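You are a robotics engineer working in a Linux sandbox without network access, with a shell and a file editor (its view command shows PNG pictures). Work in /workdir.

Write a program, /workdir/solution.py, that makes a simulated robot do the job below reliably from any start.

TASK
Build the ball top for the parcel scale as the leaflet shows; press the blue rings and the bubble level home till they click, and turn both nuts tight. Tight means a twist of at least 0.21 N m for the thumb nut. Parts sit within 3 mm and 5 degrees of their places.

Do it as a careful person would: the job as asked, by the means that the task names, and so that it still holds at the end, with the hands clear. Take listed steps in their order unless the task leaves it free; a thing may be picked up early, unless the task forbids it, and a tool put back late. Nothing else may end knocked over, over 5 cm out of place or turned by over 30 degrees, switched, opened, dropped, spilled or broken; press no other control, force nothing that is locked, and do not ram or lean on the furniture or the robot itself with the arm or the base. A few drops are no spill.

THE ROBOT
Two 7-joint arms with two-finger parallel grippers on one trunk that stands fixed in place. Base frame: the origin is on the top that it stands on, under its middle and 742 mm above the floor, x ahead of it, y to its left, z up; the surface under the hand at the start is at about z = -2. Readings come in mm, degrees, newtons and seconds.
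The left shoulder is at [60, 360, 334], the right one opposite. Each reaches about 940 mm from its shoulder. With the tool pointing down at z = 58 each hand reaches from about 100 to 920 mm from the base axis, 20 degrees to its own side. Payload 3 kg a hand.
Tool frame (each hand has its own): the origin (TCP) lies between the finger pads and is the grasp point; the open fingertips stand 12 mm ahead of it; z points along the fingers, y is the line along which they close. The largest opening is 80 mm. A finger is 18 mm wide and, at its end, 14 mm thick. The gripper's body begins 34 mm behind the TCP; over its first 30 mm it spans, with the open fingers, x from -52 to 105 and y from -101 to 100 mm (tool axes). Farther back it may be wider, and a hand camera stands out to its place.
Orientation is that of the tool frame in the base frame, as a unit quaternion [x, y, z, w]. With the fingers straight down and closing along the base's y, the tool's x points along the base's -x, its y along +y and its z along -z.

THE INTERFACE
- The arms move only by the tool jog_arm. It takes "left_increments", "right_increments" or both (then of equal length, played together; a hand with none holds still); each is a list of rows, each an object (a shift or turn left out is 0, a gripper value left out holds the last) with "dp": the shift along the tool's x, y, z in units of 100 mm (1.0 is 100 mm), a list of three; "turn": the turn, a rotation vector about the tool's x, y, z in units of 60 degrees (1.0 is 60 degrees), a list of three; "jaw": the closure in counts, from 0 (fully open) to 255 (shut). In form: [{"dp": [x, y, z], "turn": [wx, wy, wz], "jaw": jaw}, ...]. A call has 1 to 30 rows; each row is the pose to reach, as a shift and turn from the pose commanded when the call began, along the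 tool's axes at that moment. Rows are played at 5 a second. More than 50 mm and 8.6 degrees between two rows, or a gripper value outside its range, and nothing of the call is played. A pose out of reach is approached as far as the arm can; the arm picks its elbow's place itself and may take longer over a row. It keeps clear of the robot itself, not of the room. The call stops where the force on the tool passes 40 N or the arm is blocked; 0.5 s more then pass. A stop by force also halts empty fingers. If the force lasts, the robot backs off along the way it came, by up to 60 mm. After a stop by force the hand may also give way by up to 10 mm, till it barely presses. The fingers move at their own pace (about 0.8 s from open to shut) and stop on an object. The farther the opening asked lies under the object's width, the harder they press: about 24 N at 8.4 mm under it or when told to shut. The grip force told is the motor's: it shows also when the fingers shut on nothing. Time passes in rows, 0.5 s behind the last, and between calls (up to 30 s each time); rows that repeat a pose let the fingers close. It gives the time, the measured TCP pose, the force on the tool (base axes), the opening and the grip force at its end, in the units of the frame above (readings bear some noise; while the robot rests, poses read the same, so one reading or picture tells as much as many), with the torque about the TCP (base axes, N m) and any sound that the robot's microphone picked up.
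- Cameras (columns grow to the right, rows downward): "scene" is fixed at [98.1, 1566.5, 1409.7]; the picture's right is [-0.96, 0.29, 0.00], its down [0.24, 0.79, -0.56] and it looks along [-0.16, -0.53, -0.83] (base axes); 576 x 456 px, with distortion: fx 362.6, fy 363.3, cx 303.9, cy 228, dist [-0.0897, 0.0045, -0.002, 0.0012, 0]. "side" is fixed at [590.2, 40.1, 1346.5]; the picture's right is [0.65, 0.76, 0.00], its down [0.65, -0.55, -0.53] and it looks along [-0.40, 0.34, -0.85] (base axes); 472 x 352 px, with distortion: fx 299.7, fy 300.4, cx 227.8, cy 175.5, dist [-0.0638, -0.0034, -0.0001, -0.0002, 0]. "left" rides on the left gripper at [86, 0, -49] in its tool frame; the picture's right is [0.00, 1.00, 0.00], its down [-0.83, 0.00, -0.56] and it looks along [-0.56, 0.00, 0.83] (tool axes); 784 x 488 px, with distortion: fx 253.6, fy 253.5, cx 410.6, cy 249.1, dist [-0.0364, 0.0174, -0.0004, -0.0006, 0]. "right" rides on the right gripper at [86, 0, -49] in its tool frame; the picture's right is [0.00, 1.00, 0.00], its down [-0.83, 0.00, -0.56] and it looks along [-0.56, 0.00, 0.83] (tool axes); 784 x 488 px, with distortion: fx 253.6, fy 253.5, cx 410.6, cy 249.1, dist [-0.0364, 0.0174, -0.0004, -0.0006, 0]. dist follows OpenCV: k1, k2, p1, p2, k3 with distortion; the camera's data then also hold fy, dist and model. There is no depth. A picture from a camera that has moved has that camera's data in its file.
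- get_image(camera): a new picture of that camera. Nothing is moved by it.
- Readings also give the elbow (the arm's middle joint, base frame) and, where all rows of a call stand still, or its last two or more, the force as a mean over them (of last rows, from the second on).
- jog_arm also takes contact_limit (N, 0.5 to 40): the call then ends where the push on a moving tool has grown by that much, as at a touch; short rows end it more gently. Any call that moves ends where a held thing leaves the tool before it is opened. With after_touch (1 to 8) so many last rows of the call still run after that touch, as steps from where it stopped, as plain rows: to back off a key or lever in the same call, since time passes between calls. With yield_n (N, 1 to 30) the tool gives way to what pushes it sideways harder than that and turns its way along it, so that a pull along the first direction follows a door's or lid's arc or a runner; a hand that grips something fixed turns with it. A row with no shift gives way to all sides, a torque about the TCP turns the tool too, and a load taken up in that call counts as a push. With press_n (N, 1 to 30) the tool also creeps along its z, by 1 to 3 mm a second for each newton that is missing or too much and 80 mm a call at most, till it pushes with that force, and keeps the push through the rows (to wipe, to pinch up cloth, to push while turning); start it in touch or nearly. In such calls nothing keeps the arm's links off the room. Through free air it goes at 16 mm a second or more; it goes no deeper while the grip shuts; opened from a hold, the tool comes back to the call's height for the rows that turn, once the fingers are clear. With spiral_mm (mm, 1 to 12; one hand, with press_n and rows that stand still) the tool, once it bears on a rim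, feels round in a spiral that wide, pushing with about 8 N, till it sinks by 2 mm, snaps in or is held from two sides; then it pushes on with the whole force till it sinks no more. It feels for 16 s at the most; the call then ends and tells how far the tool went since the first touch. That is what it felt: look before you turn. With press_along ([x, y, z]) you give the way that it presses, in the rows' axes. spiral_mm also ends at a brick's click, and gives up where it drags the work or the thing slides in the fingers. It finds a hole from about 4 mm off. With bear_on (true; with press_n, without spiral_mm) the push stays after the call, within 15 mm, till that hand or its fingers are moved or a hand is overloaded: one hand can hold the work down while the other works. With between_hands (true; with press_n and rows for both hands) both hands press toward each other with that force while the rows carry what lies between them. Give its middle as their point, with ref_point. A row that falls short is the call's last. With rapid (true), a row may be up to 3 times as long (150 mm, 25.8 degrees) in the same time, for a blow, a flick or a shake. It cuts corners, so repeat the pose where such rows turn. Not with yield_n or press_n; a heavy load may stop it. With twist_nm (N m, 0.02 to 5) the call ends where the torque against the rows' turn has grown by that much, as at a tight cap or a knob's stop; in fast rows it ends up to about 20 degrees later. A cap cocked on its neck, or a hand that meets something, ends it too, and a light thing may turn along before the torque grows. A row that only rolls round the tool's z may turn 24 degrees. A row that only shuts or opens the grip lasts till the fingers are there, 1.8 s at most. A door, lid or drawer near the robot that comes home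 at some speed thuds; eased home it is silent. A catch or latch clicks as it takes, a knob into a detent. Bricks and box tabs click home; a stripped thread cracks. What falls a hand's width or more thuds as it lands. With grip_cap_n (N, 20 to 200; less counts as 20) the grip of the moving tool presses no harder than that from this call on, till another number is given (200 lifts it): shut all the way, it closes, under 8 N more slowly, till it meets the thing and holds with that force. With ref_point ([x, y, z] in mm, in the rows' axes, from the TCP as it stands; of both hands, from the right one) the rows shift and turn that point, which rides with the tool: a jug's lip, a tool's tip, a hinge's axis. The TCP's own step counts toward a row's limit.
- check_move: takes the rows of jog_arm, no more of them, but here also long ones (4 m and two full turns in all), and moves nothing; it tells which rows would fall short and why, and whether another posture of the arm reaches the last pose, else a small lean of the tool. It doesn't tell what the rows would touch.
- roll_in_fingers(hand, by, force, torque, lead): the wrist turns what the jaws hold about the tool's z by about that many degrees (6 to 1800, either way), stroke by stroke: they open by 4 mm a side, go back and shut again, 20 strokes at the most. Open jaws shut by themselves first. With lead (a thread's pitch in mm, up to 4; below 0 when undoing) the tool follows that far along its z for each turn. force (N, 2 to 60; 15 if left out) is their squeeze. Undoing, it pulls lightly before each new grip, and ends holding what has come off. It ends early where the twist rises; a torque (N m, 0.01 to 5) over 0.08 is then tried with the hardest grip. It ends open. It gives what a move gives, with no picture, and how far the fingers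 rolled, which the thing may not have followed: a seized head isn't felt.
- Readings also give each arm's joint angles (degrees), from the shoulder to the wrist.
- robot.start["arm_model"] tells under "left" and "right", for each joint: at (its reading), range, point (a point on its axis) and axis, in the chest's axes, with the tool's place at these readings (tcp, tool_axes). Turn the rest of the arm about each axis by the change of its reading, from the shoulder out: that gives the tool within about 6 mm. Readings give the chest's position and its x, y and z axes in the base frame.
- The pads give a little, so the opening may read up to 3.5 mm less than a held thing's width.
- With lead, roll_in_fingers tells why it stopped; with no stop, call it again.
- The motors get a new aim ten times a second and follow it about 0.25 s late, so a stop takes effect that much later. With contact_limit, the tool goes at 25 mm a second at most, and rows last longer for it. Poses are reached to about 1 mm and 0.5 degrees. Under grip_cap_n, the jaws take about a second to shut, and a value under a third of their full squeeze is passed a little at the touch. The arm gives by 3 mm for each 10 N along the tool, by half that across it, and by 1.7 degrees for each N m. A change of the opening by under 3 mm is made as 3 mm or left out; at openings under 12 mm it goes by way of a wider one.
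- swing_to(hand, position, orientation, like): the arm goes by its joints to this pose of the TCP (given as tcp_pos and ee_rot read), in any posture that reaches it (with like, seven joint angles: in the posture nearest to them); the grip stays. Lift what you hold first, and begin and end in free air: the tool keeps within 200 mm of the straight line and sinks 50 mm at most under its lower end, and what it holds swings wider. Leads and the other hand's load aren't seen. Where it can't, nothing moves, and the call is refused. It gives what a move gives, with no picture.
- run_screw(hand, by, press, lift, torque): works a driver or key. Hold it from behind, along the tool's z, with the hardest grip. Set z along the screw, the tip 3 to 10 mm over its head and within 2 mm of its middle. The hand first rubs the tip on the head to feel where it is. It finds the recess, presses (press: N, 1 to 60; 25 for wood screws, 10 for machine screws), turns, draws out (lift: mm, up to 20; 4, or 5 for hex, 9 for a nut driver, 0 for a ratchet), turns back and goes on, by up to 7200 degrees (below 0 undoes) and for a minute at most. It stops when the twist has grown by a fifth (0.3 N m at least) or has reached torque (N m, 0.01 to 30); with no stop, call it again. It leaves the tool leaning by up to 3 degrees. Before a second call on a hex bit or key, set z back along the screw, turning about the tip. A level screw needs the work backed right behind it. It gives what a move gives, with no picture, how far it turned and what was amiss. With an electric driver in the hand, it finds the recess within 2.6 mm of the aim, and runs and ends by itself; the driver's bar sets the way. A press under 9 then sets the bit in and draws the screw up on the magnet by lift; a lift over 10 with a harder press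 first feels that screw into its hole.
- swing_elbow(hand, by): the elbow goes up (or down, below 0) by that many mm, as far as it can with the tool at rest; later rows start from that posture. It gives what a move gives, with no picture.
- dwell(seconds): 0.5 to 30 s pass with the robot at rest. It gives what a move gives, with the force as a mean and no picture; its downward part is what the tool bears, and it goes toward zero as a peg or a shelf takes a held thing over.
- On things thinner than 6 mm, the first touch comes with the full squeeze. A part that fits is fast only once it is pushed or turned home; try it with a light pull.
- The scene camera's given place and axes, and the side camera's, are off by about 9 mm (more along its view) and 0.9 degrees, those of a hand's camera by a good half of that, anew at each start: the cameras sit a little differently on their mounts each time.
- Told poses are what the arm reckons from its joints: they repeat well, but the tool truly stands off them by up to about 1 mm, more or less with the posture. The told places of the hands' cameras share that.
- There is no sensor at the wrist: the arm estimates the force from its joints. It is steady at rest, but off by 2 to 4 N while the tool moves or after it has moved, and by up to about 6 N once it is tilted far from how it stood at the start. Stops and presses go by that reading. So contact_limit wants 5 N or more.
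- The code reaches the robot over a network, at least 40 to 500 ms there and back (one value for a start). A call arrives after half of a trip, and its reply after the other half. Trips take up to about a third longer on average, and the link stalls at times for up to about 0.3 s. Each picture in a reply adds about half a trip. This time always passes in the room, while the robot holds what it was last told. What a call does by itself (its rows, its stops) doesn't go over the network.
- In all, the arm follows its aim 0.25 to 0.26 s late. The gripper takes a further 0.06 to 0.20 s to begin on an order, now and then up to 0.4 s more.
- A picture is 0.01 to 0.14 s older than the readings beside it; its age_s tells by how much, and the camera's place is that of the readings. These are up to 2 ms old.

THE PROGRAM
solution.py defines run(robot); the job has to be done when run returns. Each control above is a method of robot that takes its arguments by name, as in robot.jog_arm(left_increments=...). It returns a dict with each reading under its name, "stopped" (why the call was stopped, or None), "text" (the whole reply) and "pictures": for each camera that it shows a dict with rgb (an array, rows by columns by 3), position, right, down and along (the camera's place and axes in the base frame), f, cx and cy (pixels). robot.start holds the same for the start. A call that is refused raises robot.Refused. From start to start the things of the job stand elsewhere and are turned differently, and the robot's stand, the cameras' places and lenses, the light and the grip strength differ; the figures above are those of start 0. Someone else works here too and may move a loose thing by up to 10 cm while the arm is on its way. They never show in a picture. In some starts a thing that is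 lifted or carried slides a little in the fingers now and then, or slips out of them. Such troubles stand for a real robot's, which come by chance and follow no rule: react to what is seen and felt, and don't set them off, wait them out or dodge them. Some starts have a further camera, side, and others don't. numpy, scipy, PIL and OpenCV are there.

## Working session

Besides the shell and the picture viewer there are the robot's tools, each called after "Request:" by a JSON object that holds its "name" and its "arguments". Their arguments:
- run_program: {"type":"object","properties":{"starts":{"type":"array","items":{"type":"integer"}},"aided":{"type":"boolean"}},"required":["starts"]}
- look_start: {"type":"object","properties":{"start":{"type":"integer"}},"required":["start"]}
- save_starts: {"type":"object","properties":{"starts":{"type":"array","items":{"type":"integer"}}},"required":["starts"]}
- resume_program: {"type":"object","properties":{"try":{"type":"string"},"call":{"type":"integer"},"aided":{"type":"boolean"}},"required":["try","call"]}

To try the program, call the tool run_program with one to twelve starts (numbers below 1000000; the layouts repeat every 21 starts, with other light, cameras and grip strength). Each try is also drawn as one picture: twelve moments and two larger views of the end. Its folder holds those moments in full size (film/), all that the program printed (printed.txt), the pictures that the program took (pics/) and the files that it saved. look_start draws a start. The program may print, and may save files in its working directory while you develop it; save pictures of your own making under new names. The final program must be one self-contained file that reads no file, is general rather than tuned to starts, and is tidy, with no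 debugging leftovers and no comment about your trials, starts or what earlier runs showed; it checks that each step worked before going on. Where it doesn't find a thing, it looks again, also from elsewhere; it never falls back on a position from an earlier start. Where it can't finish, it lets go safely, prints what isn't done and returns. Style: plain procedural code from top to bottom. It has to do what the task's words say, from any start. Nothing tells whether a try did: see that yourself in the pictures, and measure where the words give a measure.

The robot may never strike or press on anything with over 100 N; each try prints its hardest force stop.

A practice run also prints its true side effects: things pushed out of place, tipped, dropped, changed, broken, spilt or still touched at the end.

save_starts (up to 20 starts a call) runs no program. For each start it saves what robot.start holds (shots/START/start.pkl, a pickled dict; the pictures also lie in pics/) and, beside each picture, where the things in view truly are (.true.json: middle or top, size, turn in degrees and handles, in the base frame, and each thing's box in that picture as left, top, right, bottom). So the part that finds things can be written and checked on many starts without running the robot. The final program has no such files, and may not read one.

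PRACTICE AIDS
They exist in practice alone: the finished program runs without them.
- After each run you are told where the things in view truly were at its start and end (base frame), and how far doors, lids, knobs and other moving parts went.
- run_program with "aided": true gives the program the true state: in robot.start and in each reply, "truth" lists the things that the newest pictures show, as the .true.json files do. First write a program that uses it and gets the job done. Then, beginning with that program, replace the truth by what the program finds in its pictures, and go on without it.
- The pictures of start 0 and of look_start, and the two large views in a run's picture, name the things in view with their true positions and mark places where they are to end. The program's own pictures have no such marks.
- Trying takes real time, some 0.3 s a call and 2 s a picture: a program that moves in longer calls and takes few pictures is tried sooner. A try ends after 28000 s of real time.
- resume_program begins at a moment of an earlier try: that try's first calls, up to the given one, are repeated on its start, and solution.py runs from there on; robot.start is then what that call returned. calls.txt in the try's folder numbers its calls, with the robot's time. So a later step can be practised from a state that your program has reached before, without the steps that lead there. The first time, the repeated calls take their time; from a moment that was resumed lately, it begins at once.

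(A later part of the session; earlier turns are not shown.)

```bash
cd /workdir && wc -l src/*.py && cat build.sh strip.py ed.py sims.sh
```

```text
   105 src/00_head.py
    75 src/10_geometry.py
   244 src/20_planning.py
   122 src/30_motion.py
   280 src/40_camera.py
    59 src/50_platter.py
   163 src/55_room.py
   214 src/60_parts.py
   314 src/70_pick.py
   234 src/80_place.py
    60 src/85_shift.py
   162 src/90_run.py
  2032 total
cd /workdir; cat src/*.py > main.py
"""dev: main.py without its debugging lines -> final.py"""
import re
s=open('main.py').read()
s=s.replace('w.dbg, depth, normal =','_, depth, normal =')
s='\n'.join(l for l in s.split('\n') if not re.match(r'\s*(w\.robot\.(note|save)\(|best\.dbg\b)',l))
assert 'dbg' not in s and '.note(' not in s
compile(s,'final','exec'); open('final.py','w').write(s)
for i,l in enumerate(s.split('\n'),1):
    if len(l)>120: print(i,len(l),l.strip()[:70])
print(s.count('\n'),'lines')
def sub(f,a,b):
    import glob
    f=glob.glob('src/'+f+'*')[0] if f[0].isdigit() else f
    s=open(f).read(); assert s.count(a)==1,(f,s.count(a),a); open(f,'w').write(s.replace(a,b))
def fun(f,name,text):
    "replace a whole function"
    import glob,re
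    f=glob.glob('src/'+f+'*')[0]; s=open(f).read(); m=re.search(r'^def '+name+r'\(.*?(?=^\n\n\S|\Z)',s,re.S|re.M); assert m,name
    open(f,'w').write(s[:m.start()]+text.lstrip('\n')+s[m.end():] if text else s[:m.start()-2]+s[m.end():])
#!/bin/bash
# sims.sh run... : dry runs on two processors
sh build.sh; printf 'runs/%s\n' "$@" | OMP_NUM_THREADS=1 OPENBLAS_NUM_THREADS=1 timeout ${TO:-570} xargs -P2 -n1 python sim.py 2>&1 | grep -v " high \|^  *all" | sed 's/  */ /g;s/\([cbrln], \)\{2,\}/. /g;s/\[ /[/g'
```

```bash
cd /workdir && cat src/00_head.py src/10_geometry.py src/20_planning.py
```

```text
"""Builds the ball top: cups, balls, rings, bubble level, stop bar and thumb nuts, in the leaflet's order.

Lengths are in mm, angles in degrees, places in the base frame unless a name says otherwise.
"""
from collections import namedtuple
from types import SimpleNamespace

import cv2
import numpy as np
from scipy.optimize import least_squares
from scipy.spatial.transform import Rotation

UP = np.array([0.0, 0.0, 1.0])
TOOL_DOWN = np.diag([-1.0, 1.0, -1.0])

# The right arm as (link offset, joint offset, twist) per joint; the left arm is its mirror image.
LINKS = [(0, 334, 0), (0, 0, -90), (0, 316, 90), (82.5, 0, 90), (-82.5, 384, -90), (0, 0, 90), (88, 207, 90)]
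JOINT_SIGN = np.array([1, 1, 1, -1, 1, -1, 1])
JOINT_ZERO = np.array([0, 0, 0, 0, 0, 180, 180])
JOINT_RANGE = np.array([[-164, -99, -164, 6, -164, -33, -209], [164, 99, 164, 174, 164, 179, 119]], float)
EASY_POSTURE = np.array([0, -10, 0, 130, 0, 50, -20], float)
SIDE = {"left": 1, "right": -1}
OTHER = {"left": "right", "right": "left"}
# Spheres that wrap an arm: (link, x, y, z in that link's frame, radius). Link 6 is the tool frame.
SPHERES = np.array([
    (0, 0, -75, 0, 62), (0, 0, -30, -20, 62), (0, 0, -35, -70, 60), (0, 0, -5, -120, 60), (0, 0, 0, -170, 60),
    (1, 0, 0, 75, 62), (1, 0, -20, 30, 62), (1, 0, -70, 35, 60), (1, 0, -120, 5, 60), (1, 0, -170, 0, 60),
    (2, 0, 0, -100, 60), (2, 30, 25, -50, 58), (2, 82, 60, 0, 57),
    (3, 0, 0, 0, 57), (3, 0, 0, 60, 57), (3, -50, 45, 25, 58), (3, -82, 95, 0, 60),
    (4, 0, 0, -220, 60), (4, 0, 50, -175, 50), (4, 0, 80, -125, 36), (4, 0, 90, -70, 38), (4, 0, 70, 0, 60),
    (5, 0, 0, 0, 54), (5, 85, -10, 0, 52), (5, 85, 35, 0, 54),
    (6, 0, 0, -135, 52), (6, 0, 55, -125, 36), (6, 0, -55, -125, 36), (6, 0, 72, -66, 40), (6, 0, -72, -66, 40),
    (6, 0, 25, -66, 42), (6, 0, -25, -66, 42), (6, 50, 0, -85, 28), (6, 90, 0, -62, 34), (6, -40, 0, -42, 28),
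    (6, 0, 0, -15, 32)], float)
FIRST_WRIST_SPHERE, FIRST_HAND_SPHERE = 20, 25
# Spheres for the arms' bases and for the mast between them; the mast's are slimmer by the margin that it doesn't need.
FIXED_SPHERES = np.array(
    [(x, y, z, r) for y in (360, -360) for x, z, r in ((60, 35, 74), (60, 95, 68), (-20, 40, 85))]
    + [(0, 0, 10, 40), (-130, 0, 890, 90)]
    + [(-15 - 0.24 * rise, 0, 100 + rise, 20) for rise in range(0, 800, 40)], float)
# What the hand keeps off round the bases and the mast's foot: (x, y, half length, half width, rounding, top).
BODY_BLOCKS = [(60, 360, 0, 0, 99, 125), (60, -360, 0, 0, 99, 125), (0, 0, 0, 0, 64, 50), (0, 0, 0, 0, 50, 90),
               (-30, 0, 98, 20, 6, 105)]
SWING_MARGIN, JOG_MARGIN = 38.0, 16.0
CAMERA_IN_TOOL, CAMERA_SLANT = np.array([86.0, 0.0, -49.0]), 34.0
MOUNT_TURN = 0.5
# The edges of a wide open finger's dark block that the hand's camera sees, in the tool frame.
BLOCK_EDGES = [((6.9, 43, 11), (6.9, 49.5, 11)), ((-6.9, 42, -6.5), (-6.9, 47, -6.5)),
               ((6.9, 50.55, 10), (6.9, 50.55, -4.5))]
FINGERTIP, FINGER_POINTS = 12.0, 42
LIFT, HOVER = 80.0, 50.0

# Height maps of the bench.
CELL, MAP_CORNER, MAP_SHAPE = 3.0, np.array([-450.0, -900.0]), (600, 780)
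MARGINS = (0, 3, 7, 14, 28)
# What each of the margins costs a plan when the fingers or the palm don't keep it.
COLLISION = 100.0
FINGER_CRAMP, PALM_CRAMP = [COLLISION, 2.8, 0.8, 0.3, 0.1], [COLLISION, 7, 3, 1.1, 0.4]
TALLEST_THING, WALL_HEIGHT = 360.0, 3000.0
# Where the survey looks, as seen from the platter: ahead, to the left, and the camera's yaw and slant.
HIGH_SPOTS = [(240 + 45 * (-1) ** k, 480 - 120 * k, 8 * k - 32, 26) for k in range(9)]
LOW_SPOTS = ([(-130 - 45 * (-1) ** k, 105 * k - 315, 36 - 12 * k, 4) for k in range(7)] + [(-40, 370, -20, 12)]
             + [(120 - 45 * (-1) ** k, 360 - 103 * k, 0, 16) for k in range(8)])
GAP_SPOTS = [(190, 330, -50, 12), (270, 270, -75, 12)]
HIGH_SURVEY, LOW_SURVEY = 560.0, 330.0

# The platter, in its own frame; heights count from the bench.
PLATTER_HALF, PLATTER_TOP, STUD_TOP = np.array([120.0, 85.0]), 30.0, 67.0
CUP_HOLES = [(-80, 20), (80, 20), (0, -8), (-80, -52), (80, -52)]
LEVEL_HOLE, BAR_SPOT = (0, -63), (0, 70)
STUDS = [(-90, 70), (90, 70)]
HANDLES = [((0, -8), (-80, -52)), ((0, -8), (80, -52))]
CUP_HOLE_RADIUS, LEVEL_HOLE_RADIUS = 15.35, 10.5

# The parts. One with a length can only be gripped across it. A part is gripped at the height grip over its base, and
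# then the opening reads width. Its base first meets the platter or what is on it at the height entry, and ends at the
# height seat; it can be set in with the hand pitched up to lean. Rims are circles (radius, height, half), of which the
# near half shows (1), the far half (-1) or all (0).
Kind = namedtuple("Kind", "length radius height width grip spots entry seat lean rims pitches",
                  defaults=([], 0, 0, -1, [], (0, 12, -12, 24, -24, -33, 36, 46, 56)))
KINDS = {
    "cup": Kind(length=0, radius=19.0, height=32.0, width=31.0, grip=37.5, spots=CUP_HOLES, entry=30.0, seat=10.0,
                lean=24, rims=[(12.75, 31.4, 0), (15.7, 31.9, -1), (14.75, 2.2, 1)]),
    "ball": Kind(length=0, radius=12.5, height=25.0, width=23.5, grip=17.5, spots=CUP_HOLES, entry=42.0, seat=25.5,
                 lean=24),
    "ring": Kind(length=0, radius=20.0, height=11.5, width=38.6, grip=15.5, spots=CUP_HOLES, entry=44.0, seat=33.0,
                 lean=12, rims=[(11.3, 11.5, 0), (18.7, 11.3, -1), (19.9, 0.1, 1)]),
    "level": Kind(length=0, radius=10.0, height=20.0, width=18.8, grip=25.0, spots=[LEVEL_HOLE], entry=30.0, seat=20.0,
                  lean=12, rims=[(7.6, 19.8, 0), (9.6, 19.7, -1), (9.7, 0.8, 1)]),
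    "bar": Kind(length=220.0, radius=10.0, height=26.0, width=19.6, grip=22.0, spots=[BAR_SPOT], entry=67.0, seat=30.0,
                lean=24),
    "nut": Kind(length=0, radius=14.5, height=16.0, width=28.0, grip=18.0, spots=STUDS, entry=67.0, seat=56.0,
                lean=0, rims=[(3.1, 16, 0), (13.9, 15.3, -1), (14.05, 5.7, 1)]),
    "fallen cup": Kind(length=26.0, radius=19.0, height=38.0, width=37.0, grip=17.0, pitches=(-24, -33, 36, 46, 56)),
    "fallen bar": Kind(length=220.0, radius=13.0, height=20.0, width=25.6, grip=17.0, pitches=(0, -12, -24, -33))}
# The cup as a stack of cylinders (radius, bottom, top), and its pose when it lies with its mouth toward x.
CUP_STEPS, FALLEN_CUP = [(15, 0, 20), (19, 20, 23), (16, 23, 32)], np.array([-23.4, 0, 14.0, 0, 77])
BAR_HALF, BAR_HOLE = 110.0, 90.0
CLICKING = ("ring", "level")
GLINT_HEIGHT, LEAST_SCORE = 18.7, 0.5
NUT_OPENING, TIGHT = 38.0, 0.21


class Unfinished(Exception):
    """A step can't be done; the text says which."""


# ---------------------------------------------------------------- geometry and kinematics

def unit(v):
    v = np.asarray(v, float)
    return v / (np.linalg.norm(v, axis=-1, keepdims=True) + 1e-12)


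def turn(vector):
    """The rotation matrix of a rotation vector."""
    return Rotation.from_rotvec(vector, degrees=True).as_matrix()


def turn_vector(matrix):
    return Rotation.from_matrix(matrix).as_rotvec(degrees=True)


def tool_axes(yaw, pitch=0.0):
    """Fingers down, the camera facing along yaw; a positive pitch makes the camera look more steeply."""
    return turn([0, 0, yaw]) @ turn([0, pitch, 0]) @ TOOL_DOWN


def heading(v):
    return np.degrees(np.arctan2(v[1], v[0]))


def shoulder(hand):
    return np.array([60.0, 360.0 * SIDE[hand], 0.0])


def link_frames(hand, joints):
    """Origins (n, 7, 3) and axes (n, 7, 3, 3) of the links; the last link is the tool."""
    angles = np.radians(np.atleast_2d(joints) * JOINT_SIGN + JOINT_ZERO) * -SIDE[hand]
    cos, sin = np.cos(angles)[..., None], np.sin(angles)[..., None]
    x, y, z = np.eye(3)[:, None] * np.ones((len(angles), 1))
    origin, origins, axes = shoulder(hand), [], []
    for i, (offset, length, twist) in enumerate(LINKS):
        if twist:
            way = np.sign(twist) * -SIDE[hand]
            y, z = way * z, -way * y
        origin = origin + offset * x + length * z
        x, y = cos[:, i] * x + sin[:, i] * y, cos[:, i] * y - sin[:, i] * x
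        origins.append(origin)
        axes.append(np.stack([x, y, z], -1))
    return np.stack(origins, 1), np.stack(axes, 1)


def solve_joints(hand, joints, places, axes, steps, ease=0.0):
    """Damped inverse kinematics for many poses at once; ease draws the joints away from their ends."""
    joints = np.array(np.atleast_2d(joints), float)
    low, high = JOINT_RANGE[0] + 1.5, JOINT_RANGE[1] - 1.5
    for step in range(steps + 1):
        origins, frames = link_frames(hand, joints)
        twist = np.radians(turn_vector(axes @ frames[:, 6].transpose(0, 2, 1)))
        error = np.hstack([(places - origins[:, 6]) / 300, twist])
        if step == steps:
            break
        spin = frames[..., 2] * (JOINT_SIGN * -SIDE[hand])[:, None]
        effect = np.concatenate([np.cross(spin, origins[:, 6:] - origins) / 300, spin], 2)
        drift = np.zeros_like(joints)
        if step < steps - 6:
            push = np.clip(low + 20 - joints, 0, None) - np.clip(joints - high + 20, 0, None)
            drift = ease * np.radians(push + (EASY_POSTURE - joints) * [0, 0.1, 0.3, 0, 0.1, 0, 0])
        wanted = error - np.einsum("njk,nj->nk", effect, drift)
        normal = effect.transpose(0, 2, 1) @ effect + 3e-4 * np.eye(6)
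        change = np.degrees(drift + (effect @ np.linalg.solve(normal, wanted[..., None]))[..., 0])
        change /= np.maximum(np.abs(change).max(1, keepdims=True) / 20, 1)
        joints = np.clip(joints + change, low, high)
    return joints, np.linalg.norm(error, axis=1) < 0.001


def arm_spheres(hand, origins, frames):
    link, local = SPHERES[:, 0].astype(int), SPHERES[:, 1:4] * [1, -SIDE[hand], 1]
    return origins[:, link] + (frames[:, link] @ local[..., None])[..., 0]


# ---------------------------------------------------------------- clearance and planning

def cells(points):
    index = np.rint((np.asarray(points)[..., :2] - MAP_CORNER) / CELL).astype(int)
    return np.clip(index[..., 0], 0, MAP_SHAPE[0] - 1), np.clip(index[..., 1], 0, MAP_SHAPE[1] - 1)


def map_points():
    return MAP_CORNER + CELL * np.stack(np.indices(MAP_SHAPE), -1)


def grow(heights, radius):
    reach = np.arange(-int(radius / CELL + 0.5), int(radius / CELL + 0.5) + 1) * CELL
    return cv2.dilate(heights, (np.hypot(*np.meshgrid(reach, reach)) <= radius + CELL / 2).astype(np.uint8))


def set_obstacles(w, heights):
    """Keeps a height map, grown by each of the margins for the hand, and for the arm's slim and thick links."""
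    heights = heights.astype(np.float32)
    w.hand_maps = [grow(heights, margin) for margin in MARGINS]
    w.arm_map = np.maximum(grow(heights, 40) + 62, [grow(heights, radius) + 35 for radius in (55, 66)])


def hand_outline(opening):
    """Points on the underside and the flanks of the hand, in the tool frame."""
    finger = [(0, 12), (7, 12), (14, 12), (14, 0), (15, -10), (21, -22), (28, -34)]
    camera = [(42, -76), (57, -70), (72, -54), (80, -47), (89, -41), (99, -56), (110, -72)]
    points = [(x, s * (opening / 2 + y), z) for s in (1, -1) for x in (-9, 0, 9) for y, z in finger]
    points += [(x, y, -34) for x in (-16, -5, 5, 16) for y in np.linspace(-90, 90, 17)]
    points += [(x, y, -52) for x in (-22, 22) for y in np.linspace(-92, 92, 25)]
    points += [(x, y, -52) for x in (-20, -7, 7, 20) for y in (-102, 102)]
    points += [(x, y, -90) for x in (-26, 26) for y in (-100, -70, -40, 40, 70, 100)]
    points += [(x, y, z) for y in (-16, -5, 5, 16) for x, z in camera]
    points += [(x, y, -35) for x in (-29, -41, -53) for y in (-15, -5, 5, 15)]
    return np.array(points, float)


def intrusions(w, places, axes, outline, below):
    """For each margin and each tool pose, how many points of the outline come nearer than that to a thing.

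    The share below of each margin also counts downward.
    """
    points = places[:, None] + outline @ axes.transpose(0, 2, 1)
    index, height = cells(points), points[..., 2] - w.bench
    return np.array([(height - below * margin <= grown[index]).sum(1) for margin, grown in zip(MARGINS, w.hand_maps)])


def hand_room(w, places, axes, outline, below=0.7):
    """For each tool pose, how many of the margins the outline keeps from all things; 0 is a collision."""
    return (intrusions(w, places, axes, outline, below) == 0).sum(0)


def sphere_gap(centres, radii, others, other_radii):
    square = (centres ** 2).sum(-1)[..., None] + (others ** 2).sum(-1)[..., None, :]
    distance = np.sqrt(np.maximum(square - 2 * centres @ np.swapaxes(others, -1, -2), 0))
    return (distance - radii[:, None] - other_radii).min((-1, -2))


def arm_gap(w, hand, joints, other_joints, margin=SWING_MARGIN):
    """For each posture, the least gap from the arm to the room and, beyond the margin, to the robot's other parts."""
    centres, radii = arm_spheres(hand, *link_frames(hand, joints)), SPHERES[:, 4]
    other = arm_spheres(OTHER[hand], *link_frames(OTHER[hand], other_joints))[0]
    wrist, palm = FIRST_WRIST_SPHERE, FIRST_HAND_SPHERE
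    links, thick = centres[:, 10:palm + 1], np.int8(radii[10:palm + 1] > 55)
    return np.min([sphere_gap(centres[:, wrist:], radii[wrist:], centres[:, :10], radii[:10]) - margin,
                   sphere_gap(centres[:, palm:], radii[palm:], centres[:, 10:19], radii[10:19]),
                   sphere_gap(centres[:, 10:], radii[10:], FIXED_SPHERES[:, :3], FIXED_SPHERES[:, 3]) - margin,
                   sphere_gap(centres[:, 10:], radii[10:], other, radii) - margin,
                   (links[..., 2] - w.bench - w.arm_map[(thick, *cells(links))]).min(1)], 0)


def joints_of(w, hand):
    return np.array(w.reading[hand + "_joint angles"], float)


def pose_of(w, hand):
    return np.array(w.reading[hand + "_tcp_pos"], float), Rotation.from_quat(w.reading[hand + "_ee_rot"]).as_matrix()


def rest_posture(w, hand):
    """The hand drawn in high over its own shoulder, and not turned inward if the wall is known to leave room for that.

    A hand that holds something stays put.
    """
    if len(w.load[hand]):
        return joints_of(w, hand)
    inmost = 0 if w.wall and w.wall[1] - w.wall[0] @ shoulder(hand)[:2] > 450 else 60
    bearing = np.clip(-SIDE[hand] * heading(pose_of(w, hand)[0] - shoulder(hand)), -90, inmost)
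    return np.array([bearing, -45.0, 0.0, 105.0, 0.0, 120.0, 0.0])


def find_postures(w, hand, places, axes, seeds=14):
    """Clear postures for tool poses; gives the index of each one's pose, and its joints."""
    index = np.repeat(np.arange(len(places)), seeds)
    start = EASY_POSTURE + w.random.uniform(-1, 1, (len(index), 7)) * [0, 40, 90, 30, 160, 40, 0]
    start[::seeds] = EASY_POSTURE
    start[:, 0] = -SIDE[hand] * heading((places[index] - shoulder(hand)).T) - start[:, 2]
    roll = start[:, 0] + start[:, 2] - start[:, 4] + SIDE[hand] * heading(-axes[index, :, 0].T)
    start[:, 6] = (roll + 225) % 360 - 225
    start[1::seeds] = joints_of(w, hand)
    joints, good = solve_joints(hand, start, places[index], axes[index], 45, ease=0.3)
    good &= arm_gap(w, hand, joints, rest_posture(w, OTHER[hand]), JOG_MARGIN) > 2
    return index[good], joints[good]


def rate_postures(w, hand, low, retreat=(), stay=0.0):
    """The postures after the tool has gone through the retreat, and how awkward each is; infinite if barred.

    The longer the stay, the worse is a tightly folded arm, since jogging lets it drift to its joints' ends.
    """
    (origins, frames), resting = link_frames(hand, low), rest_posture(w, OTHER[hand])
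    high, gap, good = low, np.inf, np.ones(len(low), bool)
    for shift in retreat:
        gap = np.minimum(gap, arm_gap(w, hand, high, resting, JOG_MARGIN))
        high, reached = solve_joints(hand, high, origins[:, 6] + shift, frames[:, 6], 4)
        good &= reached
    gap = np.minimum(gap, arm_gap(w, hand, high, resting))
    spare = np.minimum(np.minimum(low, high) - JOINT_RANGE[0], JOINT_RANGE[1] - np.maximum(low, high))
    bend = np.minimum(low, high)[:, 3]
    good &= (gap > 2) & (spare.min(1) > 2) & (bend > 36) & (np.abs(high - low).max(1) < 50)
    for posture in w.dead_ends[hand]:
        good &= np.abs(high - posture).max(1) > 25
    folded = np.clip(low[:, 3] - 163, 0, None) / 2 + np.clip(np.abs(low[:, 4]) - 60, 0, None) / 16
    cost = (np.clip(1 - spare / [20, 20, 20, 8, 20, 12, 25], 0, 1).sum(1) + np.clip(1 - gap / 30, 0, 1)
            + stay * folded + np.clip((55 - bend) / 20, 0, 1) + np.abs(high - low).max(1) / 100
            + np.abs(high[:, [2, 4]]).sum(1) / 120 + np.abs(high - joints_of(w, hand)).max(1) / 300)
    return high, np.where(good, cost, np.inf)


def retreats(rise, roundabout):
    """Ways out from a pose, each with its cost: straight up, and if wanted also higher, or half as high and aside."""
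    for factor in (1, 2, 3.5) if roundabout else (1,):
        yield factor - 1, np.linspace(0, factor * rise * UP, int(3 + 2 * factor))[1:]
    for aside in circle(rise * UP, 80, 8)[:, 0] if roundabout else ():
        yield 6, np.vstack([rise / 4 * UP, np.linspace(rise / 2 * UP, aside, 5)])


def cramp(w, places, axes, opening):
    """For each tool pose, what the lack of room round the hand costs."""
    fingers, palm = np.split(hand_outline(opening), [FINGER_POINTS])
    counts = np.vstack([intrusions(w, places, axes, fingers, 0), intrusions(w, places, axes, palm, 0.3)])
    return (FINGER_CRAMP + PALM_CRAMP) @ ((counts > 0) + counts / 100)


def best_pose(w, hand, places, axes, costs, opening, rise, roundabout=False, unwound=0.0):
    """The cheapest of some tool poses that has room for the hand, a posture for the arm and a way out; or None.

    With unwound, postures are preferred from which the wrist can go on turning clockwise.
    """
    outline, best = hand_outline(opening), None
    costs = costs + cramp(w, places, axes, opening)
    order = np.argsort(costs)[:np.sum(costs < COLLISION)]
    order = order[np.linalg.norm(places[order] - 207 * axes[order, :, 2] - shoulder(hand) - 334 * UP, axis=1) < 815]
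    for batch in (order[k:k + 36] for k in range(0, min(len(order), 360), 36)):
        if best and best.cost < costs[batch[0]] + 0.5:
            break
        index, low = find_postures(w, hand, places[batch], axes[batch])
        index = batch[index]
        for extra, retreat in retreats(rise, roundabout) if len(index) else ():
            if best and best.cost < costs[index].min() + extra + 0.5:
                break
            high, cost = rate_postures(w, hand, low, retreat, 0.4 if roundabout else 1 + unwound)
            cost += costs[index] + extra + unwound * (JOINT_RANGE[1, 6] - SIDE[hand] * high[:, 6]) / 100
            tops = [places[index] + retreat[-1] - off_wall * np.append(w.wall[0], 0) for off_wall in (0, 25)]
            cost += 4 * np.minimum(*(cramp(w, top, axes[index], opening) for top in tops))
            for shift in retreat[retreat[:, :2].any(1)]:
                cost[hand_room(w, places[index] + shift, axes[index], outline) < 3] = np.inf
            if cost.min() < (best.cost if best else np.inf):
                k = index[cost.argmin()]
                best = SimpleNamespace(hand=hand, index=k, place=places[k], axes=axes[k], opening=opening,
                                       joints=high[cost.argmin()], retreat=retreat, cost=cost.min())
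    return best


def way_cost(w, hand, stops, outline, ends):
    """The cost of swinging through some postures on a way between two ends; infinite if something is in the way."""
    sweeps = np.abs(np.diff(stops, axis=0)).max(1)
    legs = [ends] + [np.linspace(a, b, int(sweep) + 3) for a, b, sweep in zip(stops, stops[1:], sweeps)]
    joints = np.vstack(legs)
    origins, frames = link_frames(hand, joints)
    room = hand_room(w, origins[:, 6], frames[:, 6], outline)
    if (room < np.where(np.abs(joints[:, None] - ends).max(2) < 8, np.minimum(room[:2], 3), 4).min(1)).any():
        return np.inf
    gap, heights = arm_gap(w, hand, joints, joints_of(w, OTHER[hand])), origins[:, 6, 2]
    if gap.min() < min(10, *gap[:2] - 1) or heights.max() > max(600, *heights[:2]) + 50:
        return np.inf
    for track in np.split(origins[:, 6], np.cumsum([len(leg) for leg in legs]))[1:-1]:
        astray = np.linalg.norm(track - np.linspace(track[0], track[-1], len(track)), axis=1).max()
        if astray > 180 or track[:, 2].min() < track[[0, -1], 2].min() - 40:
            return np.inf
    return sweeps.sum() / 100 + 0.5 * len(stops) + heights.max() / 100 + 2 * np.mean(room < 5)


def search_way(w, hand, ends, outline):
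    """Grows trees of clear swings from both ends till they meet; gives the postures to swing through, or None."""
    def clear(first, second):
        return np.isfinite(way_cost(w, hand, np.array([first, second]), outline, ends))

    trees, paths = [[ends[:1]], [ends[1:]]], [None, None]
    for count in range(1200):
        target = ends[0] + w.random.random(7) * (ends[1] - ends[0])
        target[1:6] += w.random.random() * (EASY_POSTURE - target)[1:6]
        target = np.clip(target + w.random.normal(0, 25, 7), JOINT_RANGE[0] + 5, JOINT_RANGE[1] - 5)
        for side in (count % 2, 1 - count % 2):
            path = min(trees[side], key=lambda branch: np.linalg.norm(branch[-1] - target))
            for stop in np.linspace(path[-1], target, int(np.abs(target - path[-1]).max() / 15) + 2)[1:]:
                if not clear(path[-1], stop):
                    break
                path = np.vstack([path, stop])
                trees[side].append(path)
            target, paths[side] = path[-1], path
        if np.allclose(paths[0][-1], paths[1][-1]):
            way, kept = np.vstack([paths[0][:-1], paths[1][::-1]]), [0]
            while kept[-1] < len(way) - 1:
                onward = range(len(way) - 1, kept[-1], -1)
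                kept.append(next((k for k in onward if clear(way[kept[-1]], way[k])), onward[-1]))
            return way[kept[1:]]
    return None


def find_way(w, hand, goal, outline, detour=False):
    """Postures to swing through to reach the goal: straight, over raised poses or by a detour; or None."""
    ends = np.array([joints_of(w, hand), goal])
    if not detour and np.isfinite(way_cost(w, hand, ends, outline, ends)):
        return ends[1:]
    between = np.array([ends[0], ends.mean(0), ends[1]])
    origins, frames = link_frames(hand, between)
    ways, raised = [], [between]
    for rise in (35, 80, 160, 260):
        lifted = solve_joints(hand, raised[-1], origins[:, 6] + rise * UP, frames[:, 6], 12)[0]
        raised.append(lifted)
        ways += [lifted[pick] for pick in ([0], [1], [2], [0, 2], [0, 1, 2]) if not detour]
    for spread in (0, 8, 16, 30):
        for _ in range(50 if spread else 0):
            lifted = raised[w.random.integers(1, len(raised))].copy()
            lifted[1, 1:6] += w.random.random() * (EASY_POSTURE - lifted[1])[1:6]
            lifted[1] = np.clip(lifted[1] + w.random.normal(0, spread, 7), JOINT_RANGE[0] + 5, JOINT_RANGE[1] - 5)
            ways.append(lifted[[w.random.random() < 0.5, True, w.random.random() < 0.5]])
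        costs = [way_cost(w, hand, np.vstack([ends[:1], way, ends[1:]]), outline, ends) for way in ways]
        if np.isfinite(costs).any():
            return np.vstack([ways[int(np.argmin(costs))], ends[1:]])
    return search_way(w, hand, ends, outline)
```

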